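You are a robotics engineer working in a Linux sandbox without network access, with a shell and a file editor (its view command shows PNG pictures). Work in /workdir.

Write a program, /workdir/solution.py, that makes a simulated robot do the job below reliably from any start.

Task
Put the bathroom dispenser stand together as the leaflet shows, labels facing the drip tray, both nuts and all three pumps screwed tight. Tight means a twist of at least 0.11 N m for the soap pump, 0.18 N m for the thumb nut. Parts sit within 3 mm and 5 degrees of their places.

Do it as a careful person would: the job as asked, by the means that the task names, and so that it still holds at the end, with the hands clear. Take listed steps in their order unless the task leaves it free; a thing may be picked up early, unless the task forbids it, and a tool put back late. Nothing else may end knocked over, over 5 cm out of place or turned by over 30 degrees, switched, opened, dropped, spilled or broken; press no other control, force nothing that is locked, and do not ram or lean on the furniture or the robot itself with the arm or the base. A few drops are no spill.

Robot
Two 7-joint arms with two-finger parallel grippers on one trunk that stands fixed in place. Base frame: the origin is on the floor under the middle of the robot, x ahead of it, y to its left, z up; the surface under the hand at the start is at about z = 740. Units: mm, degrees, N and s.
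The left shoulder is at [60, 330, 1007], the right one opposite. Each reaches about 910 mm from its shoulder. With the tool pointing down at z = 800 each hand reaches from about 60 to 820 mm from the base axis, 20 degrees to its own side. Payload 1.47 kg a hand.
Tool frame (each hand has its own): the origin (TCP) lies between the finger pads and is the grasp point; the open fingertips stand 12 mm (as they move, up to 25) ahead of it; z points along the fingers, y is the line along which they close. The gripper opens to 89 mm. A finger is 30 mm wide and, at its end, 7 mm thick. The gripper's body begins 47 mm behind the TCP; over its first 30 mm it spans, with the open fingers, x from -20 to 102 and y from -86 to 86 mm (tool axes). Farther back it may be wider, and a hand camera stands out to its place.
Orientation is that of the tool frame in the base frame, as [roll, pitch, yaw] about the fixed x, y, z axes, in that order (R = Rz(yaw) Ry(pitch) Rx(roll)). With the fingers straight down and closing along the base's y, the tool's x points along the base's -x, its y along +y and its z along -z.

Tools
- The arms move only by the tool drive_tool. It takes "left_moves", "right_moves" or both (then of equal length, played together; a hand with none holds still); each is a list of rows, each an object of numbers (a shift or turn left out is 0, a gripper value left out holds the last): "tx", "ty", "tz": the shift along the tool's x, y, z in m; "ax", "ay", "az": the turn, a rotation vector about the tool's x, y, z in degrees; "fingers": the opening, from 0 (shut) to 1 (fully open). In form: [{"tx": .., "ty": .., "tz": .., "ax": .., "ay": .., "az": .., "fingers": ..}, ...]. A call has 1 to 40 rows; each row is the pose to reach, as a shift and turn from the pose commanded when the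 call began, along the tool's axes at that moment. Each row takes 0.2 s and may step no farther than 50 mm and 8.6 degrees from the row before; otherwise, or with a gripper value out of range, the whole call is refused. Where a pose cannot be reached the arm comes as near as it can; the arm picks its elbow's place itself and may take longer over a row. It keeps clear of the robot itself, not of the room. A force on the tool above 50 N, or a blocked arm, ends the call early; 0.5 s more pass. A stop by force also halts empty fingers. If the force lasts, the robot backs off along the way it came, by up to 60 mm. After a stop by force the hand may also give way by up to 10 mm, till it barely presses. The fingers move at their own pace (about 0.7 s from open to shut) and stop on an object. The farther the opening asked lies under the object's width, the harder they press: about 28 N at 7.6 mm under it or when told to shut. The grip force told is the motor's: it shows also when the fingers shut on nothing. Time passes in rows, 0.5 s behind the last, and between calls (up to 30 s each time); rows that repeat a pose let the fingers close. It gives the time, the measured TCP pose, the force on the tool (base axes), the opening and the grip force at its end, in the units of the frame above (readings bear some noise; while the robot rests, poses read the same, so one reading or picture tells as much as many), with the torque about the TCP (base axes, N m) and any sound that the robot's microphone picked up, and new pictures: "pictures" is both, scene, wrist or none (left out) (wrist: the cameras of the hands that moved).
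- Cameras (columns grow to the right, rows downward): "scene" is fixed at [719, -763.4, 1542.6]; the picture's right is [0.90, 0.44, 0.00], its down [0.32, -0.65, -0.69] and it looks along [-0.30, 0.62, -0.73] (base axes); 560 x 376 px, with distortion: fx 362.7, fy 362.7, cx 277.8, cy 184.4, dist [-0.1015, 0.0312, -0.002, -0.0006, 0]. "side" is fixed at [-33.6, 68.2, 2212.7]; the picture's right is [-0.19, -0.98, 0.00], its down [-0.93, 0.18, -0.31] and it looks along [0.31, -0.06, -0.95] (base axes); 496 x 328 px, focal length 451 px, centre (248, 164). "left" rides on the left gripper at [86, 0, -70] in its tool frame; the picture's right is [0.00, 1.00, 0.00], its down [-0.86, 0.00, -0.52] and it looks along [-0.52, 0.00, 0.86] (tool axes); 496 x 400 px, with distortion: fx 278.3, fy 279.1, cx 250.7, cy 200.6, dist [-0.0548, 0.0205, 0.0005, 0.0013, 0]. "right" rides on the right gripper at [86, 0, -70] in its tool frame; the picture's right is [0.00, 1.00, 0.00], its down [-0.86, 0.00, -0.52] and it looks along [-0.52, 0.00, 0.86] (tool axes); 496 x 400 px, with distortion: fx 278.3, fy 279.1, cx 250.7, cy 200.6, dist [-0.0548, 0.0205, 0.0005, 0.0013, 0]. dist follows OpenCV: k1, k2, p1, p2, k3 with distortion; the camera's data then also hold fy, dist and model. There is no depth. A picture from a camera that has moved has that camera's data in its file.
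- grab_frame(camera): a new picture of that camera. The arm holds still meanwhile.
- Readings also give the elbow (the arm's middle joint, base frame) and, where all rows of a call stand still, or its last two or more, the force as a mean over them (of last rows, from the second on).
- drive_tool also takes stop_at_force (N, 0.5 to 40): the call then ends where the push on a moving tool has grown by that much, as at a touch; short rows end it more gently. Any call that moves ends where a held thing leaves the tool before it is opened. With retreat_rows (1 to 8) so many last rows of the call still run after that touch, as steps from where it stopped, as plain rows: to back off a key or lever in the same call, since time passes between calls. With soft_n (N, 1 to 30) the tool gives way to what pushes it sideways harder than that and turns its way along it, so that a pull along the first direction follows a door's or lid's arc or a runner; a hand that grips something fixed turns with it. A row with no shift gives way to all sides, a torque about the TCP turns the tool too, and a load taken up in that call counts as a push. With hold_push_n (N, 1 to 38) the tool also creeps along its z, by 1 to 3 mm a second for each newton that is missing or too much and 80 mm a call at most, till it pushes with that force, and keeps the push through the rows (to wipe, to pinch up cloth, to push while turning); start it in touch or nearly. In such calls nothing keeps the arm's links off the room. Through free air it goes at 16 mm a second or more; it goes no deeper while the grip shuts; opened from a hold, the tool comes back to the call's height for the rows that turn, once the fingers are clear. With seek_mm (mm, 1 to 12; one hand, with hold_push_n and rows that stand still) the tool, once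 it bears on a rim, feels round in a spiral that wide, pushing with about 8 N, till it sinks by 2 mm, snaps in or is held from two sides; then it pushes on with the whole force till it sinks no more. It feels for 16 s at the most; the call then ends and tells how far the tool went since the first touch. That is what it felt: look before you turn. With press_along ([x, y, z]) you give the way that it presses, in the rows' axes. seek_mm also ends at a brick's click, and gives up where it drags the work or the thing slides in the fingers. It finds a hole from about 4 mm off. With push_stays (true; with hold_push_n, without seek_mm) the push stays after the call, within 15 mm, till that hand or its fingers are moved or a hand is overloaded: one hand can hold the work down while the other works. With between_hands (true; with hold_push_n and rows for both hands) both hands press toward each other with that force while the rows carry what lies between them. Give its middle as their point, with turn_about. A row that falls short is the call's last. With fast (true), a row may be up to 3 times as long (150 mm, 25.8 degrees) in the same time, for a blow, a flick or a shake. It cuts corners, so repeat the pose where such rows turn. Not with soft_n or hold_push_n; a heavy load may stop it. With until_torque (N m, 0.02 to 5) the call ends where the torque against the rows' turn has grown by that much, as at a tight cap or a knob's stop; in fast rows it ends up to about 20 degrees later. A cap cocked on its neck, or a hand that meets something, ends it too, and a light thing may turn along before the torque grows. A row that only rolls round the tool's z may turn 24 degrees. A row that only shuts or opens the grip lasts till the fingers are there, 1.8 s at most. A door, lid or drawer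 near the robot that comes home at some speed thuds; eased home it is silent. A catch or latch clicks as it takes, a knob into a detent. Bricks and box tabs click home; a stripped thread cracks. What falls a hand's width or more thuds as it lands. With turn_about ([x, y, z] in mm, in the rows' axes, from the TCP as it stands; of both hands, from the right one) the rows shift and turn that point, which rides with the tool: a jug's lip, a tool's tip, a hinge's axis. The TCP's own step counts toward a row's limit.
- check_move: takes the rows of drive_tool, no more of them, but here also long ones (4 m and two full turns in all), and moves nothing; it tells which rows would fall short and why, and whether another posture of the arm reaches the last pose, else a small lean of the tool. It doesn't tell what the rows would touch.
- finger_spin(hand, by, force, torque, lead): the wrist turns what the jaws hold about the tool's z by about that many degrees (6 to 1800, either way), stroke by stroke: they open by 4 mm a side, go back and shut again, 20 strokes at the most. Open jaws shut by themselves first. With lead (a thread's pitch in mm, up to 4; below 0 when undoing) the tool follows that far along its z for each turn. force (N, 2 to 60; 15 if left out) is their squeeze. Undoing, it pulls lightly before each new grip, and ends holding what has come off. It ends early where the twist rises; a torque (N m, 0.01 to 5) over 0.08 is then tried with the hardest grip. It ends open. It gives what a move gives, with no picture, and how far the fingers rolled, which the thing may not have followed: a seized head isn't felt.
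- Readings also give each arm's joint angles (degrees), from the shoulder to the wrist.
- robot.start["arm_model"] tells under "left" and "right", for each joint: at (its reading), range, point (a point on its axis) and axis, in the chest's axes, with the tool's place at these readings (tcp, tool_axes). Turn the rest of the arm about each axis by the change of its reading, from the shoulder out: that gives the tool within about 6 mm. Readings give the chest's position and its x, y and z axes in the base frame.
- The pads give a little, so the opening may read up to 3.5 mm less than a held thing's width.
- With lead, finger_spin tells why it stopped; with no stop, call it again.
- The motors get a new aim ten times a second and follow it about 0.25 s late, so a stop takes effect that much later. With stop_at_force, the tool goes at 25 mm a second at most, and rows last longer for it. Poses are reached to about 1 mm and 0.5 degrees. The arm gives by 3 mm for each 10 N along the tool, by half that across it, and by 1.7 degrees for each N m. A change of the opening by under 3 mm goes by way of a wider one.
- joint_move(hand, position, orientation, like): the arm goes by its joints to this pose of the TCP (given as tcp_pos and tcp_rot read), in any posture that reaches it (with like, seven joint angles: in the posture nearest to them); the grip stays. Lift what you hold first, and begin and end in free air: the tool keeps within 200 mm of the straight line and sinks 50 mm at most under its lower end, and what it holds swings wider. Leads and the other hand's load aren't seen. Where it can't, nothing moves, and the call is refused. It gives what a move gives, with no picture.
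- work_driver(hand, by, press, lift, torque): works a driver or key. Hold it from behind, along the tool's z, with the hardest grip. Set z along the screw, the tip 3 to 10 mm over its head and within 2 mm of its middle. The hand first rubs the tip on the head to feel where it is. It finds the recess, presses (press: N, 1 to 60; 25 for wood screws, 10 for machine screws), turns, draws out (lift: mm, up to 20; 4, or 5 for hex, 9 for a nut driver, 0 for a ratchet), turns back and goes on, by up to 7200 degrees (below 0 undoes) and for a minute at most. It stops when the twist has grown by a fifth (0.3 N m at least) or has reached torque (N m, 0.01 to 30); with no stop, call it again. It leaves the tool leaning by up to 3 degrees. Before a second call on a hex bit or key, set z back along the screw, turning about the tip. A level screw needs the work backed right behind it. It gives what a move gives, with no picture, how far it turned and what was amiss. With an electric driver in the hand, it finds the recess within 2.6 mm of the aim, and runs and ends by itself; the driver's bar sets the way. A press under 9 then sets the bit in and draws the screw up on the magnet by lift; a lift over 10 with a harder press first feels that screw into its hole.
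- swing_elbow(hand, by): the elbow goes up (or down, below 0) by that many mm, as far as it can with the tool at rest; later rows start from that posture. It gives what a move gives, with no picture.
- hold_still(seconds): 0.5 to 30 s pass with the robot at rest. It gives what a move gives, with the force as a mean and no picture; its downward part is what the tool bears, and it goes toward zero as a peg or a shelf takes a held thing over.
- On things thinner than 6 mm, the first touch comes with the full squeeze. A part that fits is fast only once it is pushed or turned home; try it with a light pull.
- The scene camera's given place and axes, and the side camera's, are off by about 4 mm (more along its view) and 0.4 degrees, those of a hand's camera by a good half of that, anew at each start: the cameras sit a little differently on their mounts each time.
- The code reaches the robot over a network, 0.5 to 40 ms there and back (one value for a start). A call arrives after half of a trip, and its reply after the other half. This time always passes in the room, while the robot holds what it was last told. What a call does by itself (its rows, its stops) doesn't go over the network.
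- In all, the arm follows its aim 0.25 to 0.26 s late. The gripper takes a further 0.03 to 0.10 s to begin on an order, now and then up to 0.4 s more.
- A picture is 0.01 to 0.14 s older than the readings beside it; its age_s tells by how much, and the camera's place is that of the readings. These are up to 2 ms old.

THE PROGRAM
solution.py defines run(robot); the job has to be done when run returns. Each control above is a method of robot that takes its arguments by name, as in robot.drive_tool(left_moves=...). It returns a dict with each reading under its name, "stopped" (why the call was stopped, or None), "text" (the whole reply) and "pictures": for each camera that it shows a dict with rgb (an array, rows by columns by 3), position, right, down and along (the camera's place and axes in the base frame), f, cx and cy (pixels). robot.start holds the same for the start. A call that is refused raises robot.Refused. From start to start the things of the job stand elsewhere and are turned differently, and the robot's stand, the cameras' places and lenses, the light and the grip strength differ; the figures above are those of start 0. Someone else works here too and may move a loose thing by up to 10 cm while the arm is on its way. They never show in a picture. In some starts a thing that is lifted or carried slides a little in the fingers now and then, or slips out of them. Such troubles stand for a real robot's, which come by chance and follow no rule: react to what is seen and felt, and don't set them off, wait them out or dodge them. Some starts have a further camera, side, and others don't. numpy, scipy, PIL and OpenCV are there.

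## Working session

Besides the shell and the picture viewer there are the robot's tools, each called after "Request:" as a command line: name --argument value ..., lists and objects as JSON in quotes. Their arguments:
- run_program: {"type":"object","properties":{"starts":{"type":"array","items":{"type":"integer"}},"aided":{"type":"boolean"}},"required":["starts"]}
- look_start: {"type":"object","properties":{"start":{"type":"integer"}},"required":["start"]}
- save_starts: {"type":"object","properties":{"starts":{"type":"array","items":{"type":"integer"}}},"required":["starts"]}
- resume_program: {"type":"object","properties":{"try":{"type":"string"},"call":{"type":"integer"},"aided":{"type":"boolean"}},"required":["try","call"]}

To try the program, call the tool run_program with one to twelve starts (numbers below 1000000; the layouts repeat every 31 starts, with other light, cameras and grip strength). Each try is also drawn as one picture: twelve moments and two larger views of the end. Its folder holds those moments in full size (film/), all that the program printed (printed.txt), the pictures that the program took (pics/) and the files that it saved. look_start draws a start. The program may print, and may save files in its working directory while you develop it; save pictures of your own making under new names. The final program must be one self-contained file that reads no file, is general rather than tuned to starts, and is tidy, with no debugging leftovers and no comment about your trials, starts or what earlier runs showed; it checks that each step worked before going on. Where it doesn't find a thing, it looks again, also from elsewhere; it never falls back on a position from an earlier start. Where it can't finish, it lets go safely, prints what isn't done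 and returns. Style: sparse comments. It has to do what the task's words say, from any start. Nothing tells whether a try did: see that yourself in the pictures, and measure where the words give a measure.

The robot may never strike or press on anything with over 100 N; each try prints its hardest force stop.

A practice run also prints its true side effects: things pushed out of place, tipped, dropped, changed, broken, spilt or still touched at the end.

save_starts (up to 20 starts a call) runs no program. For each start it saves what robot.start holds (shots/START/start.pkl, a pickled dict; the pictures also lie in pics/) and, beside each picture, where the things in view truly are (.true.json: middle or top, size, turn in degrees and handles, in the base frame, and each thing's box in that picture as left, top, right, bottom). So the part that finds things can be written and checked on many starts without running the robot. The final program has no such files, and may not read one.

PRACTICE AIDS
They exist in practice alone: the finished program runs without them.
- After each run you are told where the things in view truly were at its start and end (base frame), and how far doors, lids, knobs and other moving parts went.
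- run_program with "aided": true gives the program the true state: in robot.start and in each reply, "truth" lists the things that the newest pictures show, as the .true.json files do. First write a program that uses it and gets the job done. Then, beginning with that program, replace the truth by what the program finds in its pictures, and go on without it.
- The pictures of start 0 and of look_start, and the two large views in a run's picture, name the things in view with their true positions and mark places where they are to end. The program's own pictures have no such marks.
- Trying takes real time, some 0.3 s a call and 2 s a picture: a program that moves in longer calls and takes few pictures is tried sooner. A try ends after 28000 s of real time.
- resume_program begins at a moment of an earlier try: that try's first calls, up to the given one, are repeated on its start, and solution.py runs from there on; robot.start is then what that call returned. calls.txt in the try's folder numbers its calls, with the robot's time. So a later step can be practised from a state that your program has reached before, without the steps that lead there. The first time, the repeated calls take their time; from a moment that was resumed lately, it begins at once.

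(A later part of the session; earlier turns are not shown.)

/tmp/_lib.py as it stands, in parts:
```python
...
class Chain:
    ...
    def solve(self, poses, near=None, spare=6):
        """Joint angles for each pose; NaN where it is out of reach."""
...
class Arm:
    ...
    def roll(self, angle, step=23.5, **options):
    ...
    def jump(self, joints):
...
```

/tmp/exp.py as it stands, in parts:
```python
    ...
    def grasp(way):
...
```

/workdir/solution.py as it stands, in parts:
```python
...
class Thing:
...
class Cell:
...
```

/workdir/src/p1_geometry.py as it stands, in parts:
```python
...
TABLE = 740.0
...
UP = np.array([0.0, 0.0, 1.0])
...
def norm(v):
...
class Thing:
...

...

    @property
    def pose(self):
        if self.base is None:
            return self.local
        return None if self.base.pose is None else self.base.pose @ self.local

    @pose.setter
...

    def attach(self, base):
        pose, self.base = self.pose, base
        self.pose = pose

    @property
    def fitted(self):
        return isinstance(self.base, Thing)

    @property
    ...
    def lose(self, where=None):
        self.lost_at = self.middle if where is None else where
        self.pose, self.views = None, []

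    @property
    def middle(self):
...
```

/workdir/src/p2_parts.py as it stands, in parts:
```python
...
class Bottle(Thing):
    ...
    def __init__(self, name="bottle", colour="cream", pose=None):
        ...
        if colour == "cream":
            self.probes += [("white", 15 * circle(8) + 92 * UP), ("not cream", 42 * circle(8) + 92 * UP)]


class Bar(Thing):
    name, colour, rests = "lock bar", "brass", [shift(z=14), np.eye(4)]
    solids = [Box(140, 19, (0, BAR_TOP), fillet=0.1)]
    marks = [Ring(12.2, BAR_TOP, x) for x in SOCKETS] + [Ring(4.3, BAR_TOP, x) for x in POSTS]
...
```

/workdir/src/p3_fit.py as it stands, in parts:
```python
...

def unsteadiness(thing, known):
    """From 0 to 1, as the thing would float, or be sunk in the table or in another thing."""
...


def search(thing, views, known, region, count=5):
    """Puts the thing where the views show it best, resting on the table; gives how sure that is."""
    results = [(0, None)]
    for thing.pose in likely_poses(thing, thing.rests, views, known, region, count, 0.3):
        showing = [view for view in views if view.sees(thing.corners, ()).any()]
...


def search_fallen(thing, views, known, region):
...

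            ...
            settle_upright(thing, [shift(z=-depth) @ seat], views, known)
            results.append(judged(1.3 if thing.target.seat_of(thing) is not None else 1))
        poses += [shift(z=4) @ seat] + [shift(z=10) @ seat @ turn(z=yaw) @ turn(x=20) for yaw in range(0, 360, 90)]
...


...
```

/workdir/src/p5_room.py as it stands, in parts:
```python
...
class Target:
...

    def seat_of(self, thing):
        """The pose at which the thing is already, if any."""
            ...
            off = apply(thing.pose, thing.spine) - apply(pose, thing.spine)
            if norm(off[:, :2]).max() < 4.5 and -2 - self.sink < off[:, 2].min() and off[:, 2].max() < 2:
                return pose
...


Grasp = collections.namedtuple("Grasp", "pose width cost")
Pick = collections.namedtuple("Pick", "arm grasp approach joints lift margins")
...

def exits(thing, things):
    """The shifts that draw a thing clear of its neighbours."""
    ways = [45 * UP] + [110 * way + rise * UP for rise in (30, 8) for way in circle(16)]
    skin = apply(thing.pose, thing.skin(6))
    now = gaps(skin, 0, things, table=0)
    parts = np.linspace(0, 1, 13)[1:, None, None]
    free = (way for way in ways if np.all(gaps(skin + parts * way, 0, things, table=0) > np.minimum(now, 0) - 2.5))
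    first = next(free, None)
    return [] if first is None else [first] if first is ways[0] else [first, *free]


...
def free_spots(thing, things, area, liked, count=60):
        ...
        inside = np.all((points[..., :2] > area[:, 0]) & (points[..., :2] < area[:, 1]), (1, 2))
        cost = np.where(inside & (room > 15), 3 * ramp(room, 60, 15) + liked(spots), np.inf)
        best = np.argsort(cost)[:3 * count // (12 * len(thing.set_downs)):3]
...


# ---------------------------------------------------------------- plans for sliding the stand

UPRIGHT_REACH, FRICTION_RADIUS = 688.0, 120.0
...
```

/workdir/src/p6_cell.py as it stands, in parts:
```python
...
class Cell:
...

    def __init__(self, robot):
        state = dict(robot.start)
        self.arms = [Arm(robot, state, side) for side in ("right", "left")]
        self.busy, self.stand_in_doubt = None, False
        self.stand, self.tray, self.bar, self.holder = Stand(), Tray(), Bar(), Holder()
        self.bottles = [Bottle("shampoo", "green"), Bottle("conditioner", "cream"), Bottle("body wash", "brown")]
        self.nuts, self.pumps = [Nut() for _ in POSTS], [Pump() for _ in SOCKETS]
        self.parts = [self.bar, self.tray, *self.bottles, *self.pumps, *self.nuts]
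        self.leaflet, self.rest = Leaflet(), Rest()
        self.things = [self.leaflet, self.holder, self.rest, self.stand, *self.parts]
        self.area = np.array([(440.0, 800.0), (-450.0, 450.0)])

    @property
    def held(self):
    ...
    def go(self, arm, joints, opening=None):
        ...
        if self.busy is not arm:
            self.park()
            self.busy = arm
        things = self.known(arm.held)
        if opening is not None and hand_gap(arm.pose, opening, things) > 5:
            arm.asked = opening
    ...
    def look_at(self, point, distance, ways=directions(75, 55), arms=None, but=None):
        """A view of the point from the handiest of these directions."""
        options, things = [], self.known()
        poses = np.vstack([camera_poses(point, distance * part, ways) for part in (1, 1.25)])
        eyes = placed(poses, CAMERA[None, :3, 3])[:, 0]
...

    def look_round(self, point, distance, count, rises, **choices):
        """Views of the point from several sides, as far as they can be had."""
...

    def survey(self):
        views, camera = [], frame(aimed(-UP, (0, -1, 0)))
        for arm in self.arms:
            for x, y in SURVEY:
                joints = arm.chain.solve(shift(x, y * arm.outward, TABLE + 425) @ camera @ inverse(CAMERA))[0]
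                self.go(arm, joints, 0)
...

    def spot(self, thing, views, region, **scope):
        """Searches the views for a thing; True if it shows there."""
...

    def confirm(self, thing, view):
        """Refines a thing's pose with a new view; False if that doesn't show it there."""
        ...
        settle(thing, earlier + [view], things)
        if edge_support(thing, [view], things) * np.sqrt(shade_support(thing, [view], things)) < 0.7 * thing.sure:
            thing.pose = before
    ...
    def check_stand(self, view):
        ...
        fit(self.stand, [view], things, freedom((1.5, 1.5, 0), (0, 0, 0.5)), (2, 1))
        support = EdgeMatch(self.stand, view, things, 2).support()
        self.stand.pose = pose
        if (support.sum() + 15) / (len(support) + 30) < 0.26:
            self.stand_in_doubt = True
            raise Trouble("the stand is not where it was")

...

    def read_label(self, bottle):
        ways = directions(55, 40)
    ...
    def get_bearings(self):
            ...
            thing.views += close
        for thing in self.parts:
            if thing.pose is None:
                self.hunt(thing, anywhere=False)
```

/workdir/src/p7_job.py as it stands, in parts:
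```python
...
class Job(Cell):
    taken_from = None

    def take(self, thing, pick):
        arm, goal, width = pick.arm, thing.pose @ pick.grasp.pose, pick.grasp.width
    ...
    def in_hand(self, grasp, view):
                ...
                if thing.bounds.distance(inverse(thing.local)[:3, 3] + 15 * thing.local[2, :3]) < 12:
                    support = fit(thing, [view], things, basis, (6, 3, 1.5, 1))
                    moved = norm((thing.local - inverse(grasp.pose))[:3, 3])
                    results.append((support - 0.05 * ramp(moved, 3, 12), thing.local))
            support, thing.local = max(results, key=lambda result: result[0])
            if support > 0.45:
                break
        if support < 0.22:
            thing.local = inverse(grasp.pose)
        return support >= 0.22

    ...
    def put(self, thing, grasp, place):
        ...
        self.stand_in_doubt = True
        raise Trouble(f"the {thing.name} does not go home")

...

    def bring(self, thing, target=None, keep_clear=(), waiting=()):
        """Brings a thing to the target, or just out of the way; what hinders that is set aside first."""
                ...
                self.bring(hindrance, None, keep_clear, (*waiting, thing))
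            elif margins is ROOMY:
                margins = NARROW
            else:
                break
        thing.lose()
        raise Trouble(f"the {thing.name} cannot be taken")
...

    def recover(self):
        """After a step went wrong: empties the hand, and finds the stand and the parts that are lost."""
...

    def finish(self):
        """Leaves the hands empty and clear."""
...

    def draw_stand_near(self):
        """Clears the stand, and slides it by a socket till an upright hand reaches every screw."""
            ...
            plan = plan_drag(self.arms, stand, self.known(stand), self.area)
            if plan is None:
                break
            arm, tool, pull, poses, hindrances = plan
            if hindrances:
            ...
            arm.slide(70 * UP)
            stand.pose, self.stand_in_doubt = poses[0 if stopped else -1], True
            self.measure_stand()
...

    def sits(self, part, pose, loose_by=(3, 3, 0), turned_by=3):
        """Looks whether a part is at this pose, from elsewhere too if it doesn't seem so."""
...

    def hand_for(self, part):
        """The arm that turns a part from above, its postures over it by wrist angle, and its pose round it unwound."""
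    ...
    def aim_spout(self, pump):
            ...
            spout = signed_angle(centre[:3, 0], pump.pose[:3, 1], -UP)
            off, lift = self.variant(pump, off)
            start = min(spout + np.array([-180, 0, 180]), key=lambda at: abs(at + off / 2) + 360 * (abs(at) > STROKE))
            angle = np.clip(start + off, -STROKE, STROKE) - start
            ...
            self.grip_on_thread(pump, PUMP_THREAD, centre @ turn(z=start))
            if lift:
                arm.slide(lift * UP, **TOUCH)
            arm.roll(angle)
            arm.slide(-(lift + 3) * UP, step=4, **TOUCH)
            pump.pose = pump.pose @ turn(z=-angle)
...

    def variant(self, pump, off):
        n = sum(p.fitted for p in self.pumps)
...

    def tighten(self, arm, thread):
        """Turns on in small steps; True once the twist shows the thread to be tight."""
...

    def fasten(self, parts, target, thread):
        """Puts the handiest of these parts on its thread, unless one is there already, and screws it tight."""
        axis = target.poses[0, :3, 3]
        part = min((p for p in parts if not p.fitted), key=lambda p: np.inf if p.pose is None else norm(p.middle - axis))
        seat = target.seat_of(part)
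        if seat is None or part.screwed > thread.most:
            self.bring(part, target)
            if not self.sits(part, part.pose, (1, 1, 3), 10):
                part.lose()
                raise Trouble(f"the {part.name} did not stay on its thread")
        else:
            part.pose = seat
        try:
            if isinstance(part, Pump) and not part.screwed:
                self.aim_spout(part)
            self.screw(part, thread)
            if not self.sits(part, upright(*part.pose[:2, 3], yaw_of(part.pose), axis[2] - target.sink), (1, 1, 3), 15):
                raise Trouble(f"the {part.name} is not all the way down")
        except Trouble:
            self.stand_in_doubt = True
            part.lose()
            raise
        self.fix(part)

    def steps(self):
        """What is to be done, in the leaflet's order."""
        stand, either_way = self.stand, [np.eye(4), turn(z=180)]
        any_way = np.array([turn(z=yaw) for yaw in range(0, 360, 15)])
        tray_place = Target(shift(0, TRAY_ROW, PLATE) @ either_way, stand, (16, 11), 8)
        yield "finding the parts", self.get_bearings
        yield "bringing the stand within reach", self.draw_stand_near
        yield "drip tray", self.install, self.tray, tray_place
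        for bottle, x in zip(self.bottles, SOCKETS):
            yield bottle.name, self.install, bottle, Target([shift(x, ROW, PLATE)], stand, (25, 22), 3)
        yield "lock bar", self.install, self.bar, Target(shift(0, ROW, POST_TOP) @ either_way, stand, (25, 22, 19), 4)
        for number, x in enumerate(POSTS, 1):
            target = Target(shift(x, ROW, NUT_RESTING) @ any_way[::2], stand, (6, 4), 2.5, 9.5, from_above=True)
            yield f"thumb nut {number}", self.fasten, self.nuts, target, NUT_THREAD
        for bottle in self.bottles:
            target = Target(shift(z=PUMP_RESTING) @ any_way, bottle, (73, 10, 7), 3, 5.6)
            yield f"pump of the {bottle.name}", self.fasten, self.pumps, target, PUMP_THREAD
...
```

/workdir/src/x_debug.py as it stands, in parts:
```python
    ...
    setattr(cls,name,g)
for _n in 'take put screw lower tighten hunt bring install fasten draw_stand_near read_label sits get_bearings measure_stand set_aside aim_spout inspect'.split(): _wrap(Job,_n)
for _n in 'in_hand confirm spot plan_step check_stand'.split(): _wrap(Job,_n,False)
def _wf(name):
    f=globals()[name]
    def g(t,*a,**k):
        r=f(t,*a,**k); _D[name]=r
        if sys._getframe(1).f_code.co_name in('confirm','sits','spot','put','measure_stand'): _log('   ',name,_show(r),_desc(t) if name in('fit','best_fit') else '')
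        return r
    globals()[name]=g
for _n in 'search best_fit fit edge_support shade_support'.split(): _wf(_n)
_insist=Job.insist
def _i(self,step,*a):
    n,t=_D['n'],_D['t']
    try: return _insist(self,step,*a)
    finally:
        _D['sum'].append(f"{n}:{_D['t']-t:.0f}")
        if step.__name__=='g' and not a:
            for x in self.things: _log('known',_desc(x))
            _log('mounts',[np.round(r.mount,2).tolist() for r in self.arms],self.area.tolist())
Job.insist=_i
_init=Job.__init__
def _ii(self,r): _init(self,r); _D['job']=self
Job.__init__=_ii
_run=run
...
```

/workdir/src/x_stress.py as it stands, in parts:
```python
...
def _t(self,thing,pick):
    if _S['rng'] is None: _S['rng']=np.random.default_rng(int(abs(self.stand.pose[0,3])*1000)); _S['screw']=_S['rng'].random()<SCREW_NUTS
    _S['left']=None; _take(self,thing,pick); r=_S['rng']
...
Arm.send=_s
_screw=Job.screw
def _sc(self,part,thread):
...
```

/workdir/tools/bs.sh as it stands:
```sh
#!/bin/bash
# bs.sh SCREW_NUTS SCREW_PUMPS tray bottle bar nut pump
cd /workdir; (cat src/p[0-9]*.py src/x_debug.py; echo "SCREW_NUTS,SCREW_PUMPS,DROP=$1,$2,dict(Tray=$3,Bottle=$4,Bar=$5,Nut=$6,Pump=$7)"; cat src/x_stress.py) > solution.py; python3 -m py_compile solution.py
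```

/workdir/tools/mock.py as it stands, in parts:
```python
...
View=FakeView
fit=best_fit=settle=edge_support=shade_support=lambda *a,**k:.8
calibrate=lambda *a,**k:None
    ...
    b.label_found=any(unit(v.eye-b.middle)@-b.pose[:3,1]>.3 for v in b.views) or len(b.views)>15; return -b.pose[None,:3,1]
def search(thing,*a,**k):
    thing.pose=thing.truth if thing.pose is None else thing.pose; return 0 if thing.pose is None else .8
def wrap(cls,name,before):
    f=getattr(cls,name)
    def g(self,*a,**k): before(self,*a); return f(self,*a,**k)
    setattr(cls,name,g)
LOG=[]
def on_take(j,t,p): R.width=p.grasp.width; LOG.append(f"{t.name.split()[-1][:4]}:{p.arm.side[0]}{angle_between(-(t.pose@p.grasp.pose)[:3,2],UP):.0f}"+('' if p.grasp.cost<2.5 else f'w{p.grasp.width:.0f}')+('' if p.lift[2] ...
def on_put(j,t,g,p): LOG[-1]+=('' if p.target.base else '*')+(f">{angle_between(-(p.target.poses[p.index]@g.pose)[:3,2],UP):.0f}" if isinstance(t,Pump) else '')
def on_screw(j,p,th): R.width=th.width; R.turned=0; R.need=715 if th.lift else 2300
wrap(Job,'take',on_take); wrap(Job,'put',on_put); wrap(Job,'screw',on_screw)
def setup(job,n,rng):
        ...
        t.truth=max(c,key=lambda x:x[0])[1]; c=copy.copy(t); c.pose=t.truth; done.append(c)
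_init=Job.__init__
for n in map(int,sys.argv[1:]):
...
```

```bash
cd /workdir; mkdir -p old/src_028 && cp src/p*.py src/x_*.py old/src_028/ && mkdir -p old/exp && mv src/e[0-9]*.py old/exp/ 2>/dev/null
python3 - <<'EOF'
import re
def sub(path, old, new, count=1):
    s=open(path).read()
    assert old in s, (path, old[:60])
    open(path,'w').write(s.replace(old,new,count))

p1='src/p1_geometry.py'
sub(p1,'''    def attach(self, base):
        pose, self.base = self.pose, base
        self.pose = pose
''','''    def attach(self, base):
        if self.fitted:
            self.base.riders.remove(self)
        pose, self.base = self.pose, base
        self.pose = pose
        if self.fitted:
            base.riders.append(self)
''')
sub(p1,'''        self.lost_at = self.middle if where is None else where
        self.pose, self.views = None, []
''','''        self.lost_at = self.middle if where is None else where
        self.attach(None)
        self.pose, self.views = None, []
''')

p2='src/p2_parts.py'
sub(p2,'''            self.probes += [("white", 15 * circle(8) + 92 * UP), ("not cream", 42 * circle(8) + 92 * UP)]
''','''            self.probes += [("white", 15 * circle(8) + 92 * UP), ("not cream", 42 * circle(8) + 92 * UP)]

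    @property
    def set_downs(self):
        return self.rests[:1] if self.pose[2, 2] > 0.9 else self.rests
''')

p3='src/p3_fit.py'
sub(p3,'''def unsteadiness(thing, known):''','''def in_seat(thing, views, blockers):
    """Refines the pose of a thing that is taken to be in its seat; False if the views don't bear that out."""
    height, score = thing.pose[2, 3], settle_upright(thing, [thing.pose], views, blockers)
    seated, backing = thing.pose, evidence(thing, views, blockers)
    fit(thing, views, blockers, TUMBLED)
    askew = thing.target.seat_of(thing) is None and evidence(thing, views, blockers) > 1.3 * backing
    thing.pose = seated
    return (score > 0.8 * thing.sure and not askew and abs(seated[2, 3] - height) < 2.8
            and thing.target.seat_of(thing) is not None)


def unsteadiness(thing, known):''')

p5='src/p5_room.py'
sub(p5,'norm(off[:, :2]).max() < 4.5','norm(off[:, :2]).max() < 5.5')
sub(p5,'''3 * ramp(room, 60, 15) + liked(spots), np.inf)''','''3 * ramp(room, 60, 15) + liked(spots) - 4 * rest[2, 2], np.inf)''')
sub(p5,'''def exits(thing, things):
    """The shifts that draw a thing clear of its neighbours."""
    ways = [45 * UP] + [110 * way + rise * UP for rise in (30, 8) for way in circle(16)]
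    skin = apply(thing.pose, thing.skin(6))
    now = gaps(skin, 0, things, table=0)
    parts = np.linspace(0, 1, 13)[1:, None, None]
    free = (way for way in ways if np.all(gaps(skin + parts * way, 0, things, table=0) > np.minimum(now, 0) - 2.5))
    first = next(free, None)
    return [] if first is None else [first] if first is ways[0] else [first, *free]
''','''def free_shifts(thing, ways, things, overlap):
    skin, parts = apply(thing.pose, thing.skin(6)), np.linspace(0, 1, 13)[1:, None, None]
    least = np.minimum(gaps(skin, 0, things, table=0), 0) - overlap
    return [way for way in ways if np.all(gaps(skin + parts * way, 0, things, table=0) > least)]


def exits(thing, things):
    """The shifts that draw a thing clear of its neighbours."""
    sideways = [110 * way + rise * UP for rise in (30, 8) for way in circle(16)]
    return free_shifts(thing, [45 * UP], things, 2.5) or free_shifts(thing, sideways, things, 2.5)
''')
sub(p5,'''# ---------------------------------------------------------------- plans for sliding the stand
''','''def plan_nudge(arms, thing, things):
    """Arm, the pose of shut fingers on a thing's top, and a pull that brings it where it can be taken."""
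    def room(pull):
        return gaps(skin[skin[:, 2] > thing.middle[2]] + pull, 0, things, table=0).mean() - norm(pull) / 30

    def takeable(pull):
        moved = copy.copy(thing)
        moved.pose = shift(*pull) @ thing.pose
        return any(plan_pick(arm, moved, grasp, things, exits(moved, things), NARROW)
                   for arm, grasp, *_ in pick_options(arms, moved, things, NARROW)[:10])

    skin, middle = apply(thing.pose, thing.skin(6)), apply(thing.pose, thing.holds[0][0])
    above = np.r_[middle[:2], TABLE + 300]
    top = above - UP * min(thing.entry(above, -UP[None])[0], above[2] - middle[2])
    tools = np.array([upright(*top[:2], yaw, top[2] + 3 + lean / 4) @ turn(z=way) @ turn(y=lean) @ turn(z=-way) @ DOWN
                      @ shift(z=-finger_reach(0))
                      for yaw in range(0, 360, 30) for lean in (0, 15, 30) for way in range(0, 360, 90 if lean else 360)])
    options = [(cost, arm, tool, posture) for arm in arms for joints in [arm.chain.solve(tools)]
               for cost, tool, posture in zip(pose_cost(tools, joints), tools, joints) if np.isfinite(cost)]
    options = [option[1:] for option in sorted(options, key=lambda option: option[0])
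               if slide(option[1], option[3], option[2], 60 * UP, 0, things, 0) is not None][:30]
    pulls = free_shifts(thing, [far * way for far in (12, 30, 60) for way in circle(16)], things, 3.5)
    for pull in filter(takeable, sorted(pulls, key=room, reverse=True)[:16] if options else ()):
        for arm, tool, joints in options:
            if slide(arm, joints, tool, pull, 0, things, 0) is not None:
                return arm, tool, pull
    return None


# ---------------------------------------------------------------- plans for sliding the stand
''')

p6='src/p6_cell.py'
sub(p6,'self.busy, self.stand_in_doubt = None, False','self.busy, self.surveyed = None, False')
s=open(p6).read()
a=s.index('    def look_round('); b=s.index('    def survey(')
s=s[:a]+'''    def look_round(self, point, distance, count, rises, views=(), **choices):
        """Views of the point from several sides, as far as they can be had."""
        views, ways = list(views), directions(*rises)
        while len(views) < count:
            for view in views:
                ways = ways[unit(ways[:, :2]) @ unit((view.eye - point)[:2]) < 0.4]
            view = self.look_at(point, distance, ways, **choices)
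            if view is None:
                break
            views.append(view)
        return views

'''+s[b:]
s=s.replace('''        options, things = [], self.known()
        poses = np.vstack([camera''','''        if not len(ways):
            return None
        options, things = [], self.known()
        poses = np.vstack([camera''')
a=s.index('    def spot('); b=s.index('    def confirm(')
s=s[:a]+'''    def spot(self, thing, views, region, finder=search, part=1.0):
        """Searches the views for a thing; gives how sure the find is, from 1 on for good, or 0 if below this part."""
        sureness = finder(thing, views, self.known(thing, *thing.riders), region) / thing.sure if views else 0
        thing.pose, thing.views = (thing.pose, list(views)) if sureness > part else (None, [])
        thing.label_found = False
        return sureness * (sureness > part)

    def around(self, point, reach, beyond):
        """The region about a point, as far as it is on the table."""
        limits = self.area + [-beyond, beyond]
        return np.clip(point[:2, None] + [-reach, reach], limits[:, :1], limits[:, 1:])

    def inspect(self, thing, point, reach):
        """Searches round a point from several sides, and again round a find that is doubtful or far from it."""
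        for distance in (270, 220):
            point, thing.pose = np.r_[self.around(point, 0, 60)[:, 0], min(point[2], TABLE + 60)], None
            views = self.look_round(point, distance, 4, (75, 55))
            sureness = self.spot(thing, views, self.around(point, reach, 110), search_fallen if thing.loose else search, 0.6)
            if not sureness or sureness > 1 and norm((thing.middle - point)[:2]) < 90:
                break
            point, reach = thing.middle, 60
        if sureness < 1:
            thing.pose = None
        return sureness >= 1

    def hunt(self, thing, anywhere=True):
        """Looks for a thing: where it was last, over the whole table, then round whatever could hide it."""
        if thing.pose is not None:
            thing.lose()
        last, thing.lost_at = thing.lost_at, None
        if last is not None and self.inspect(thing, last, 200):
            return
        if anywhere and self.spot(thing, self.survey(), WHOLE_TABLE, part=0.7) and self.inspect(thing, thing.middle, 60):
            return
        for cover in [self.holder, self.stand, *self.pumps, self.tray, self.bar]:
            if cover.pose is not None and cover is not thing and not cover.fitted:
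                spot = np.r_[cover.middle[:2], TABLE + 30]
                views = self.look_round(spot, 260, 4, (60, 45), but=cover)
                region = self.around(spot, 60 + norm(cover.bounds.half), 50)
                if any(self.spot(thing, some, region) for some in (views, *itertools.combinations(views, 2))):
                    return
                if thing.loose and self.spot(thing, views, region, search_fallen):
                    return
        raise Trouble(f"the {thing.name} is nowhere to be seen")

'''+s[b:]
s=s.replace("        if edge_support(thing, [view], things) * np.sqrt(shade_support(thing, [view], things)) < 0.7 * thing.sure:","        if support(thing, [view], things) < 0.7 * thing.sure:")
a=s.index('        support = EdgeMatch(self.stand'); b=s.index('    def read_label(')
s=s[:a]+'''        shares = edge_shares(self.stand, [view], things)
        self.stand.pose = pose
        if (shares.sum() + 15) / (len(shares) + 30) < 0.26:
            raise Trouble("the stand is not where it was")

    def measure_stand(self):
        """Places the stand anew, and gives the views of it."""
        stand = self.stand
        for _ in range(3):
            if stand.pose is None:
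                self.hunt(stand)
            before, views = stand.pose, self.look_round(stand.middle - 35 * UP, 250, 4, (70, 50), but=stand)
            if views and fit(stand, views, self.known(), FLAT, (8, 4, 2, 1.2, 0.8)) > 0.36:
                return views
            if not self.spot(stand, views, self.around(before[:3, 3], 150, 50)):
                stand.lose(before[:3, 3])
        raise Trouble("the stand doesn't show well")

'''+s[b:]
s=s.replace('''        for arm in self.arms:
            arm.jump(self.parking(arm))
        views = self.survey()''','''        self.park()
        for arm in self.arms:
            arm.jump(self.parking(arm))
        views = self.survey()''')
s=s.replace('''        for thing in self.parts:
            if thing.pose is None:
                self.hunt(thing, anywhere=False)''','''        self.surveyed = True
        for thing in self.parts:
            if thing.pose is None:
                with contextlib.suppress(Trouble):
                    self.hunt(thing, anywhere=False)''')
open(p6,'w').write(s)
sub(p3,'def search(thing, views, known, region, count=5):','def search(thing, views, known, region):')
sub(p3,'likely_poses(thing, thing.rests, views, known, region, count, 0.3)','likely_poses(thing, thing.rests, views, known, region, 6, 0.3)')

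p7='src/p7_job.py'
s=open(p7).read()
s=s.replace('''                    support = fit(thing, [view], things, basis, (6, 3, 1.5, 1))
                    moved = norm((thing.local - inverse(grasp.pose))[:3, 3])
                    results.append((support - 0.05 * ramp(moved, 3, 12), thing.local))
            support, thing.local = max(results, key=lambda result: result[0])
            if support > 0.45:
                break
        if support < 0.22:
            thing.local = inverse(grasp.pose)
        return support >= 0.22''','''                    score = fit(thing, [view], things, basis, (6, 3, 1.5, 1))
                    moved = norm((thing.local - inverse(grasp.pose))[:3, 3])
                    results.append((score - 0.05 * ramp(moved, 3, 12), thing.local))
            score, thing.local = max(results, key=lambda result: result[0], default=(0, None))
            if score > 0.45:
                break
        if score < 0.22:
            thing.local = inverse(grasp.pose)
        return score >= 0.22''')
s=s.replace('''        self.stand_in_doubt = True
        raise Trouble(f"the {thing.name} does not go home")''','''        raise Trouble(f"the {thing.name} does not go home")''')
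s=s.replace('''            elif margins is ROOMY:
                margins = NARROW
            else:
                break
''','''            elif margins is ROOMY:
                margins = NARROW
            elif not self.nudge(thing):
                break
''')
s=s.replace('''    def bring(self, thing, target=None''','''    def nudge(self, thing):
        """Drags a thing into the open with the fingertips on its top; False if there is no way to."""
        plan = plan_nudge(self.arms, thing, self.known(thing))
        if plan:
            arm, tool, pull = plan
            self.go(arm, arm.chain.solve(shift(z=60) @ tool)[0], 0)
            arm.slide(-72 * UP, stop_at_force=3)
            arm.slide(pull, step=4, hold_push_n=4, press_along=(-arm.pose[2, :3]).tolist())
            arm.slide(60 * UP)
            thing.lose(thing.middle + pull)
        return bool(plan)

    def bring(self, thing, target=None''')
a=s.index('    def recover('); b=s.index('    def finish(')
s=s[:a]+'''    def review(self):
        """Measures the stand, and drops from it the parts that aren't held down and no longer show in their seats."""
        views = self.measure_stand()
        unlocked = [self.bar] if self.bar.fitted else self.bottles
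        for part in [self.tray] + unlocked * (not any(nut.fitted for nut in self.nuts)):
            if part.fitted:
                seat = part.pose
                if not in_seat(part, views, self.known()):
                    part.lose()
                else:
                    part.pose = seat

    def recover(self):
        """After a step went wrong: empties the hand, and finds the stand and the parts that are lost."""
        arm, thing = self.busy, self.held
        if thing and arm.empty:
            self.let_go(None, 0, max(0, TABLE + 170 - arm.pose[2, 3]) * UP)
            thing.lose(arm.pose[:3, 3])
        elif thing:
            self.set_aside()
        if self.surveyed:
            self.review()
        for part in self.parts:
            if part.pose is None and part.lost_at is not None:
                with contextlib.suppress(Trouble):
                    self.hunt(part)

'''+s[b:]
a=s.index('    def draw_stand_near('); b=s.index('            if plan is None:\n                break\n            arm, tool, pull, poses')
s=s[:a]+'''    def clear_stand(self, *but):
        for part in self.known(self.stand, *but):
            stray = part.loose and not part.fitted and part.pose is not None and not part.seated
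            if stray and part.distance(apply(self.stand.pose, self.stand.skin(5))).min() < 6:
                self.bring(part)

    def draw_stand_near(self):
        """Slides the stand by an empty socket till an upright hand reaches every screw."""
        stand = self.stand
        for _ in range(8):
            if spare_reach(self.arms, stand.pose) > -8 or any(bottle.fitted for bottle in self.bottles):
                return
            self.clear_stand()
            plan = plan_drag(self.arms, stand, self.known(stand, *stand.riders), self.area)
'''+s[b:]
s=s.replace('stand.pose, self.stand_in_doubt = poses[0 if stopped else -1], True','stand.pose = poses[0 if stopped else -1]')
a=s.index('    def sits('); b=s.index('    def hand_for(')
s=s[:a]+'''    def make_sure(self, part, fault):
        """Looks from two sides whether a part is in its seat."""
        part.views = self.look_round(part.middle, 220, 2, (55, 40), [self.look()], but=part)
        if not in_seat(part, part.views, self.known()):
            part.lose()
            raise Trouble(f"the {part.name} {fault}")

    def fix(self, part):
        part.pose = upright(*part.pose[:2, 3], yaw_of(part.pose), part.target.poses[0, 2, 3] - part.target.sink)
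        part.attach(self.stand)

    def install(self, part):
        """Brings a part to its place on the stand, unless it is there."""
        if part.fitted:
            return
        if not part.seated:
            self.clear_stand(part)
            self.bring(part, part.target)
            self.make_sure(part, "does not sit in its place")
        self.fix(part)
        if isinstance(part, Bottle):
            part.label_found = False
            self.read_label(part)
            if not part.seated:
                part.attach(None)
                raise Trouble(f"the label of the {part.name} faces the wrong way")

'''+s[b:]
s=s.replace('''            off, lift = self.variant(pump, off)
''','')
s=s.replace('''            if lift:
                arm.slide(lift * UP, **TOUCH)
            arm.roll(angle)
            arm.slide(-(lift + 3) * UP, step=4, **TOUCH)''','''            arm.slide(4 * UP, **TOUCH)
            arm.roll(angle)
            arm.slide(-7 * UP, step=4, **TOUCH)''')
a=s.index('    def variant('); b=s.index('    def tighten(')
s=s[:a]+s[b:]
a=s.index('    def fasten(')
s=s[:a]+'''    def fasten(self, parts, target, thread):
        """Puts the handiest of these parts on its thread, unless one is there already, and screws it tight."""
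        if any(part.fitted and part.target is target for part in parts):
            return
        free, axis = [part for part in parts if not part.fitted], target.poses[0, :3, 3]
        part = min(free, key=lambda part: np.inf if part.pose is None else norm(part.middle - axis))
        for other in free:
            other.target = target if other is part else None
        if not part.seated or part.screwed > thread.most:
            self.clear_stand(part)
            self.bring(part, target)
            self.make_sure(part, "did not stay on its thread")
        down = part.pose[2, 3] < axis[2] - target.sink + 2
        try:
            if isinstance(part, Pump) and not part.screwed:
                self.aim_spout(part)
            self.screw(part, thread)
        except Trouble:
            part.lose()
            raise
        self.fix(part)
        if not down:
            self.make_sure(part, "is not all the way down")

    def assemble(self):
        """Does what is left to do, in the leaflet's order."""
        if not self.surveyed:
            self.get_bearings()
        self.draw_stand_near()
        for part in (self.tray, *self.bottles, self.bar):
            self.install(part)
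        for stud in self.studs:
            self.fasten(self.nuts, stud, NUT_THREAD)
        for neck in self.necks:
            self.fasten(self.pumps, neck, PUMP_THREAD)
        self.review()
        if not self.tray.fitted:
            raise Trouble("the drip tray is no longer in its place")


def run(robot):
    job, troubles = Job(robot), collections.Counter()
    while troubles.total() < 15 and max(troubles.values(), default=0) < 4:
        try:
            if troubles:
                job.recover()
            job.assemble()
            break
        except Trouble as trouble:
            print(trouble)
            troubles[str(trouble)] += 1
    job.finish()
    missing = [part.name for part in job.parts if not part.fitted]
    if missing:
        print("Not in place:", ", ".join(missing))
'''
s=s.replace('''    taken_from = None

''','''    def __init__(self, robot):
        super().__init__(robot)
        stand, self.taken_from = self.stand, None
        any_way = np.array([turn(z=yaw) for yaw in range(0, 360, 15)])
        self.tray.target = Target(shift(0, TRAY_ROW, PLATE) @ any_way[::12], stand, (16, 11), 8)
        self.bar.target = Target(shift(0, ROW, POST_TOP) @ any_way[::12], stand, (25, 22, 19), 4)
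        for bottle, x in zip(self.bottles, SOCKETS):
            bottle.target = Target([shift(x, ROW, PLATE)], stand, (25, 22), 3)
        self.studs = [Target(shift(x, ROW, NUT_RESTING) @ any_way[::2], stand, (6, 4), 2.5, 9.5, from_above=True)
                      for x in POSTS]
        self.necks = [Target(shift(z=PUMP_RESTING) @ any_way, bottle, (73, 10, 7), 3, 5.6) for bottle in self.bottles]

''')
open(p7,'w').write(s)
sub(p1,'''    @property
    def flat(self):''','''    @property
    def seated(self):
        return self.target is not None and self.target.seat_of(self) is not None

    @property
    def flat(self):''')
s=open(p3).read()
s=s.replace('thing.target.seat_of(thing) is not None','thing.seated').replace('thing.target.seat_of(thing) is None','not thing.seated')
s=s.replace('''    return (score > 0.8 * thing.sure and not askew and abs(seated[2, 3] - height) < 2.8
            and thing.seated)''','''    return thing.seated and not askew and score > 0.8 * thing.sure and abs(seated[2, 3] - height) < 2.8''')
open(p3,'w').write(s)
sub(p1,'self.target.seat_of(self) is not None','self.target.holds(self)')
s=open(p5).read()
a=s.index('    def seat_of('); b=s.index('Grasp = collections')
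s=s[:a]+'''    def holds(self, thing):
        """Whether the thing is there already."""
        if thing.pose is None or self.base.pose is None:
            return False
        pose = min(self.poses, key=lambda pose: norm(rotation_between(pose, thing.pose)))
        off = apply(thing.pose, thing.spine) - apply(pose, thing.spine)
        return norm(off[:, :2]).max() < 5.5 and -2 - self.sink < off[:, 2].min() and off[:, 2].max() < 2


'''+s[b:]
open(p5,'w').write(s)
EOF
grep -n "seat_of\|stand_in_doubt\|unfix\|count=" src/p*.py tools/*.py; python3 --version; cat tools/dev.py; cat tools/bench.py; cat tools/det.py
```

```text
src/p5_room.py:283:def free_spots(thing, things, area, liked, count=60):
tools/bench.py:42:        out+=f" {thing.middle.round().astype(int)} t{angle_between(thing.pose[:3,2],UP):.0f} y{yaw_of(thing.pose):.0f} {'SEAT' if thing.target.seat_of(thing) is not None else ''}"
Python 3.13.15
import sys; sys.path.append("/workdir/tools")
import sys,os,glob,pickle,json,time
import numpy as np, cv2
_src=''.join(open(f).read() for f in sorted(glob.glob('/workdir/src/p[0-9]*.py')))
open('/tmp/_lib.py','w').write(_src)
exec(compile(_src,'/tmp/_lib.py','exec'))
def snapf(d,i): return pickle.load(open(glob.glob(f'{d}/snap_{i:03d}_*.pkl')[0],'rb'))+(glob.glob(f'{d}/snap_{i:03d}_*.pkl')[0].split('_')[-1][:-4],)
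def toolpose(L,h): return frame(Rotation.from_euler('xyz',L[h+'_tcp_rot'],degrees=True).as_matrix(),L[h+'_tcp_pos'])
def loadviews(d,idx,mounts=None):
    mounts=mounts if mounts is not None else {}
    out=[]
    for i in idx:
        P,L,c=snapf(d,i); m=mounts.setdefault(c,np.zeros(6))
        v=View(P,m,toolpose(L,c),L[c+'_grip_width']) if c in('left','right') else View(P,m)
        v.cam=c; v.L=L; out.append(v)
    return out
def draw(view,things,s=2,blockers=None,crop=None,mask=False,own=False):
    im=np.clip((view.smooth[...,::-1]/255.)**0.7*280,0,255).astype(np.uint8)
    if mask: im[view.free<.5]=im[view.free<.5]//2+np.array([60,0,0],np.uint8)
    im=cv2.resize(im,None,fx=s,fy=s,interpolation=cv2.INTER_CUBIC)
    for t in things:
        m=EdgeMatch(t,view,things if blockers is None else blockers,2,own=own)
        for p,q in zip(view.project(m.points),m.support()):
            cv2.circle(im,tuple(np.round(((p+.5)*s-.5)*8).astype(int)),6,(0,int(255*min(1,q*2)),int(255*(1-q))),-1,cv2.LINE_AA,3)
    if crop is not None:
        c=(view.project(crop[0])*s).astype(int); h=crop[1]
        im=cv2.getRectSubPix(im,(2*h,2*crop[-1]),tuple(map(float,c)))
    return im
def montage(ims,cols,out):
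    H=max(i.shape[0] for i in ims);W=max(i.shape[1] for i in ims)
    ims=[np.pad(i,((0,H-i.shape[0]),(0,W-i.shape[1]),(0,0))) for i in ims]
    while len(ims)%cols: ims.append(ims[0]*0)
    cv2.imwrite(out,np.vstack([np.hstack(ims[i:i+cols]) for i in range(0,len(ims),cols)]))
np.set_printoptions(suppress=True,linewidth=180,precision=2)
def truths(d):
    out={}
    for f in sorted(glob.glob(d+'/snap_*.pkl')):
        for t in pickle.load(open(f,'rb'))[1].get('truth',[]): out[(t['name'],tuple(np.round(np.array(t['centre'])/15)))]=t
    L=[]
    for t in out.values():
        if not any(u['name']==t['name'] and norm(np.subtract(u['centre'],t['centre']))<6 for u in L): L.append(t)
    return L
def tpose(t): return upright(*t['centre'][:2],t['yaw'],t['foot_top_z'][0])@shift(y=1 if 'stand' in t['name'] else 0)
from PIL import Image
def looks(run):
    """the looks of a logged run, by call number"""
    d=glob.glob(f'/workdir/runs/{run}')[0]; out={}; f=open(d+'/looks.pkl','rb')
    pics=sorted((p for p in glob.glob(d+'/pics/*.png') if not os.path.basename(p).startswith('000_')),key=lambda p:int(os.path.basename(p).split('_')[0]))
    for p in pics:
        try: L=pickle.load(f)
        except EOFError: break
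        assert L['side'] in p
        L['file']=p; out[L['n']]=L
    return out
def viewof(L,mount=None):
    P=json.load(open(L['file'][:-3]+'json')); P['rgb']=np.array(Image.open(L['file']).convert('RGB'))
    v=View(P,L['mount'] if mount is None else mount,L['tool'],L['opening'],L['table_from']); v.n=L['n']; return v
def thingsof(L):
    T=[Leaflet(),Holder(),Rest(),Stand(),Bar(),Tray(),Bottle("shampoo","green"),Bottle("conditioner","cream"),Bottle("body wash","brown"),Pump(),Pump(),Pump(),Nut(),Nut()]
    for t,p in zip(T,L['poses']): t.pose=p[1]
    for t,p in zip(T,L['poses']):
        if p[2] and t.pose is not None: t.attach(T[3]); T[3].riders.append(t)
    return T
def known(T): return [t for t in T if t.pose is not None]
exec(open('/workdir/tools/cases.py').read())
import multiprocessing as mp
C=pickle.load(open('/workdir/view/cases27.pkl','rb')); LS={}
def area_of(run):
    for l in open(f'/workdir/runs/{run}/log.txt'):
        if ' mounts ' in l: return np.array(eval(l[l.index(']] [[')+3:]))
def aim_point(views):
    A=np.zeros((3,3)); b=np.zeros(3)
    for v in views:
        d=(v.given@turn(x=12))[:3,2]; M=np.eye(3)-np.outer(d,d); A+=M; b+=M@v.given[:3,3]
    return np.linalg.solve(A+1e-6*np.eye(3),b)
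def targets(T,name):
    stand=T[3]; any_way=np.array([turn(z=yaw) for yaw in range(0,360,15)]); either=[np.eye(4),turn(z=180)]
    if name=='drip tray': return Target(shift(0,TRAY_ROW,PLATE)@either,stand,(16,11),8)
    if name=='lock bar': return Target(shift(0,ROW,POST_TOP)@either,stand,(25,22,19),4)
    if name=='thumb nut': return Target(shift(POSTS[min(1,sum(t.fitted for t in T[12:]))],ROW,NUT_RESTING)@any_way[::2],stand,(6,4),2.5,9.5)
    if name=='soap pump': return Target(shift(z=PUMP_RESTING)@any_way,T[6+min(2,sum(t.fitted for t in T[9:12]))],(73,10,7),3,5.6)
    return Target([shift(SOCKETS[['shampoo','conditioner','body wash'].index(name)],ROW,PLATE)],stand,(25,22),3)
def load(i):
    c=C[i]; Ls=LS.get(c['run']) or LS.setdefault(c['run'],looks(c['run']))
    L=Ls[c['ns'][-1]]; T=thingsof(L); views=[viewof(Ls[n]) for n in c['ns']]
    _,_,_,tr,_=setup_case(Ls,c) if False else (0,0,0,None,0)
    thing=next((t for t in T if t.name==c['name'] and t.pose is None),None); K=known(T); tr={}
    st=[u for n in c['ns'] for u in Ls[n]['truth'] if 'stand' in u['name']]
    if st and T[3].pose is not None and os.environ.get('FITSTAND','1')=='1' and len(views)<8:
        old=T[3].pose; tp=tpose(st[-1])
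        if norm(old[:3,3]-tp[:3,3])>1.5 or norm(rotation_between(old,tp))>1:
            T[3].pose=tp; sup=fit(T[3],views,K,freedom((1,1,0),(0,0,.5)),(2,1))
    for n in c['ns']:
        for u in Ls[n]['truth']:
            if c['name'] in u['name'] and not any(k.name==c['name'] and norm(k.middle-u['centre'])<14 for k in K): tr[tuple(np.round(np.array(u['centre'])/8))]=u
    area=area_of(c['run']); lim=area+[-110,110]; p=aim_point(views)
    region=np.clip(p[:2,None]+[-200,200],lim[:,:1],lim[:,1:])
    return c,thing,views,K,list(tr.values()),T,region
def one(i):
    c,thing,views,K,tr,T,region=load(i)
    if thing is None: return f'{i} nothing lost'
    thing.target=targets(T,c['name']); t0=time.time()
    if thing.target.base.pose is None: return f'{i} no base'
    s=search_fallen(thing,views,K,region); out=f"{i:3d} {c['run'][-2:]} v{len(views)} {c['name'].split()[-1][:5]:5s} s{s:.2f}{'*' if s>thing.sure else ' '}"
    if thing.pose is not None:
        out+=f" {thing.middle.round().astype(int)} t{angle_between(thing.pose[:3,2],UP):.0f} y{yaw_of(thing.pose):.0f} {'SEAT' if thing.target.seat_of(thing) is not None else ''}"
        if tr:
            u=min(tr,key=lambda u:norm(thing.middle-u['centre'])); e=norm(thing.middle-u['centre']); dt=angle_between(thing.pose[:3,2],UP)-u['tilt']
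            out+=f" | {np.array(u['centre']).astype(int)} t{u['tilt']} y{u['yaw']:.0f} e{e:.0f}"+(' BAD' if (e>5 or abs(dt)>12) and s>thing.sure else ' MISS' if s<=thing.sure else '')
        elif s>thing.sure: out+=' | none FALSE'
    elif tr: out+=f" | {[np.array(u['centre']).astype(int).tolist() for u in tr]} MISS"
    return out+f' {time.time()-t0:.0f}s'
if __name__=='__main__':
    ids=[int(a) for a in sys.argv[1:] if a.isdigit()] or [i for i,c in enumerate(C) if c['stack'] and 'inspect' in c['stack'] and len(c['ns'])<8 and (len(sys.argv)<2 or any(a in c['name'] for a in sys.argv[1:]))]
    with mp.Pool(2) as P:
        for r in P.imap(one,ids): print(r,flush=True)
exec(open('/workdir/tools/dev.py').read())
NAMES={'stand':'dispenser stand','green':'shampoo bottle','white':'conditioner bottle','brown':'body wash bottle'}
def err(t,T):
    n=NAMES.get(t.name,t.name); c=[u for u in T if u['name']==n]
    if t.pose is None: return 'none'
    if not c: return '?'
    m=t.middle if n!='leaflet' else apply(t.pose@inverse(t.rests[0]),[0,94,133])
    u=min(c,key=lambda u:norm(m-u['centre'])); e=norm(m-u['centre'])
    a=0 if n in('soap pump','thumb nut') else abs((yaw_of(t.pose)-u['yaw']+t.period/2)%t.period-t.period/2)
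    if n=='soap pump': a=abs(angle_between(t.pose[:3,2],UP)-u['tilt'])
    return ('' if e<(5 if n!='leaflet' else 14) and a<5 else '!!')+f'{e:.0f}/{a:.0f}'
REG=((230,1050),(-700,700))
for d in sys.argv[1:]:
    V=loadviews(d,range(8)); T=truths(d); known=[]; t0=time.time(); out=[]
    for t in [Leaflet(),Holder(),Bar(),Tray(),Stand(),Bottle('green','green'),Bottle('brown','brown'),Bottle('white','cream'),None,Pump(),Pump(),Pump(),Nut(),Nut(),Pump(),Nut()]:
        if t is None: calibrate([k for k in known[1:]],V,known,V[::4]); continue
        t1=time.time(); s=search(t,V+(loadviews(d,[8]) if t.name=='leaflet' else []),known,REG)
        out.append(f'{t.name.split()[-1][:5]} {s:.2f} {err(t,T)}'+(f' [{time.time()-t1:.0f}s]' if time.time()-t1>5 else ''))
        if s>.3: known.append(t)
    print(d[-2:],f'{time.time()-t0:.0f}s',' | '.join(out),flush=True)
```

```bash
cd /workdir; python3 - <<'EOF'
def sub(path, old, new, count=1):
    s=open(path).read()
    assert old in s, (path, old[:60])
    open(path,'w').write(s.replace(old,new,count))
sub('tools/dev.py','t.attach(T[3]); T[3].riders.append(t)','t.attach(T[3])')
sub('tools/bench.py','thing.target.seat_of(thing) is not None','thing.seated')
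d='src/x_debug.py'
sub(d,"'take put screw lower tighten hunt bring install fasten draw_stand_near read_label sits get_bearings measure_stand set_aside aim_spout inspect'","'take put screw lower tighten hunt bring install fasten draw_stand_near read_label make_sure get_bearings measure_stand set_aside aim_spout inspect nudge review recover'")
s=open(d).read()
a=s.index('def _wf('); b=s.index('_init=Job.__init__')
s=s[:a]+'''def _wf(name):
    f=globals()[name]
    def g(t,*a,**k):
        r=f(t,*a,**k); _D[name]=r
        if sys._getframe(1).f_code.co_name in('confirm','in_seat','make_sure','review','put','measure_stand'): _log('   ',name,_show(r),_desc(t) if name in('fit','best_fit','settle_upright') else '')
        return r
    globals()[name]=g
for _n in 'best_fit fit support settle_upright evidence in_seat'.split(): _wf(_n)
def _timed(name):
    f=getattr(Job,name)
    def g(self,*a):
        n,t=_D['n'],_D['t']
        try: return f(self,*a)
        finally:
            if _D['n']>n: _D['sum'].append(f"{name[0]}{n}:{_D['t']-t:.0f}")
            if name=='get_bearings':
                for x in self.things: _log('known',_desc(x))
                _log('mounts',[np.round(r.mount,2).tolist() for r in self.arms],self.area.tolist())
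    setattr(Job,name,g)
for _n in 'get_bearings draw_stand_near install fasten recover'.split(): _timed(_n)
'''+s[b:]
open(d,'w').write(s)
s=open('src/x_stress.py').read()
a=s.index('_screw=Job.screw')
s=s[:a]+'''class _Enough(BaseException): pass
_fasten=Job.fasten
def _f(self,parts,target,thread):
    if STOP_AT=='nut' or STOP_AT=='pump' and thread.lift: raise _Enough
    _fasten(self,parts,target,thread)
Job.fasten=_f
_inst=Job.install
def _is(self,part):
    if STOP_AT==part.name: raise _Enough
    _inst(self,part)
Job.install=_is
_rec=Job.recover
def _r(self):
    if _D['t']>CAP: print('CAP'); raise _Enough
    _rec(self)
Job.recover=_r
_run2=run
def run(robot):
    try: _run2(robot)
    except _Enough: _D['job'].finish(); print(' '.join(_D['sum']),f"t{_D['t']:.0f}")
'''
s=s.replace("; _S['screw']=_S['rng'].random()<SCREW_NUTS","")
open('src/x_stress.py','w').write(s)
open('tools/bs.sh','w').write('''#!/bin/bash
# bs.sh STOP_AT CAP tray bottle bar nut pump
cd /workdir; (cat src/p[0-9]*.py src/x_debug.py; echo "STOP_AT,CAP,DROP='$1',$2,dict(Tray=$3,Bottle=$4,Bar=$5,Nut=$6,Pump=$7)"; cat src/x_stress.py) > solution.py; python3 -m py_compile solution.py
''')
m='tools/mock.py'
sub(m,'fit=best_fit=settle=edge_support=shade_support=lambda *a,**k:.8','fit=best_fit=settle=support=in_seat=lambda *a,**k:.8')
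sub(m,'''def search(thing,*a,**k):
    thing.pose=thing.truth if thing.pose is None else thing.pose; return 0 if thing.pose is None else .8
''','''def search(thing,*a,**k):
    thing.pose=thing.truth if thing.pose is None else thing.pose; return 0 if thing.pose is None else .8
search_fallen=search; Cell.spot.__defaults__=(search,1.0)
_lose=Thing.lose
def lose(t,where=None):
    if t.pose is not None: t.truth=t.pose if where is None else shift(*(where-t.middle))@t.pose
    _lose(t,where)
Thing.lose=lose
''')
sub(m,"wrap(Job,'take',on_take)","wrap(Job,'nudge',lambda j,t: LOG.append('nudge:'+t.name.split()[-1])); wrap(Job,'take',on_take)")
EOF
export OMP_NUM_THREADS=1 OPENBLAS_NUM_THREADS=1; (timeout 550 python3 tools/mock.py 0 28 19 > /tmp/m1.txt 2>&1 &  timeout 550 python3 tools/mock.py 12 1 30 > /tmp/m2.txt 2>&1; wait); cat /tmp/m1.txt /tmp/m2.txt
```

```text
/tmp/_lib.py:1025: UserWarning: Gimbal lock detected. Setting third angle to zero since it is not possible to uniquely determine all angles.
  reply = getattr(self.robot, name)(**arguments)
0 cpu24 t817 c382 p80 tray:r0 sham:r0 cond:r0 wash:r0 bar:l0 nut:r0 nut:r0 pump:r27>75 pump:r12>90 pump:r12>90
28 cpu21 t883 c413 p85 tray:r0 sham:l0 cond:l0 wash:l30 bar:l0 nudge:nut nut:r15* nut:l0 nut:r0 pump:r17>90 pump:l29>90 pump:r42>60
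the stand cannot be brought within reach
the stand cannot be brought within reach
the stand cannot be brought within reach
the stand cannot be brought within reach
Not in place: lock bar, drip tray, shampoo, conditioner, body wash, soap pump, soap pump, soap pump, thumb nut, thumb nut
19 cpu4 t74 c21 p18 drag? drag? drag? drag?
the soap pump cannot be taken
the soap pump cannot be taken
the soap pump cannot be taken
the soap pump cannot be taken
Not in place: soap pump, soap pump, soap pump
12 cpu32 t613 c242 p70 drag[-120,100]0 tray:r0 sham:l15 cond:l0 wash:l0 bar:l0 nut:l0 nut:r0* nut:l0 nudge:pump nudge:pump nudge:pump nudge:pump
the stand cannot be brought within reach
the stand cannot be brought within reach
the stand cannot be brought within reach
the stand cannot be brought within reach
Not in place: lock bar, drip tray, shampoo, conditioner, body wash, soap pump, soap pump, soap pump, thumb nut, thumb nut
1 cpu11 t84 c23 p19 drag? drag? drag? drag?
the stand cannot be brought within reach
the stand cannot be brought within reach
the stand cannot be brought within reach
the stand cannot be brought within reach
Not in place: lock bar, drip tray, shampoo, conditioner, body wash, soap pump, soap pump, soap pump, thumb nut, thumb nut
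30 cpu10 t85 c22 p18 drag? drag? drag? drag?
```

```bash
cd /workdir; cat > tools/top.py <<'EOF'
# top view of mock layouts
import sys; ARGS=sys.argv[1:]; sys.argv=sys.argv[:1]
exec(open('/workdir/tools/mock.py').read())
def mk(n):
    R=Robot(); j=Job(R); setup(j,n%31,np.random.default_rng(n))
    for t in j.things: t.pose=t.truth
    if j.bar.pose[2,3]>TABLE+5: j.rest.pose=j.bar.pose@shift(z=TABLE-j.bar.pose[2,3])
    j.area=np.transpose([f(np.vstack([t.corners for t in j.known(j.leaflet)])[:,:2],0) for f in (np.min,np.max)])
    return j
def top(j,extra=(),label=''):
    im=np.full((420,700,3),255,np.uint8); S=.6
    px=lambda p:np.c_[350-p[:,1]*S,(1000-p[:,0])*S].astype(np.int32)
    for a in j.arms: cv2.circle(im,tuple(px(a.chain.shoulder[None])[0].tolist()),int(688*S),(200,200,255),1)
    for t in list(j.known())+list(extra):
        for s in t.solids: cv2.polylines(im,[cv2.convexHull(px(apply(t.pose,s.corners)))],True,(0,0,255) if t in extra else (0,0,0) if t.loose else (200,100,0),1)
    cv2.rectangle(im,*[tuple(p.tolist()) for p in px(j.area.T)],(0,200,0),1); cv2.putText(im,label,(5,20),0,.7,(0,0,0),2)
    return im
if __name__=='__main__' and ARGS:
    ims=[]
    for n in map(int,ARGS):
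        j=mk(n); ims.append(top(j,label=str(n))); print(n,j.stand.pose[:3,3],yaw_of(j.stand.pose),spare_reach(j.arms,j.stand.pose),j.area.tolist())
    montage(ims,2,'/workdir/view/top.png')
EOF
python3 tools/top.py 1 19 30 12
```

```text
1 [721.71  33.04 740.  ] 163.0 -145.63375824873367 [[453.1600515722632, 873.5833474017788], [-325.0, 567.9232649142525]]
19 [721.83  66.98 740.  ] 9.999999999999998 -124.30207617966198 [[502.6040707344447, 871.2197025217479], [-435.9475086592764, 467.57780622002093]]
30 [774.14  69.99 740.  ] -8.0 -191.96277714656765 [[444.79204574365417, 922.4117594150666], [-392.9164341237956, 545.9232649142525]]
12 [691.52  92.86 740.  ] -31.0 -114.4743223021544 [[450.1974992108413, 926.4377842176644], [-387.68772439537474, 569.5778062200209]]
```

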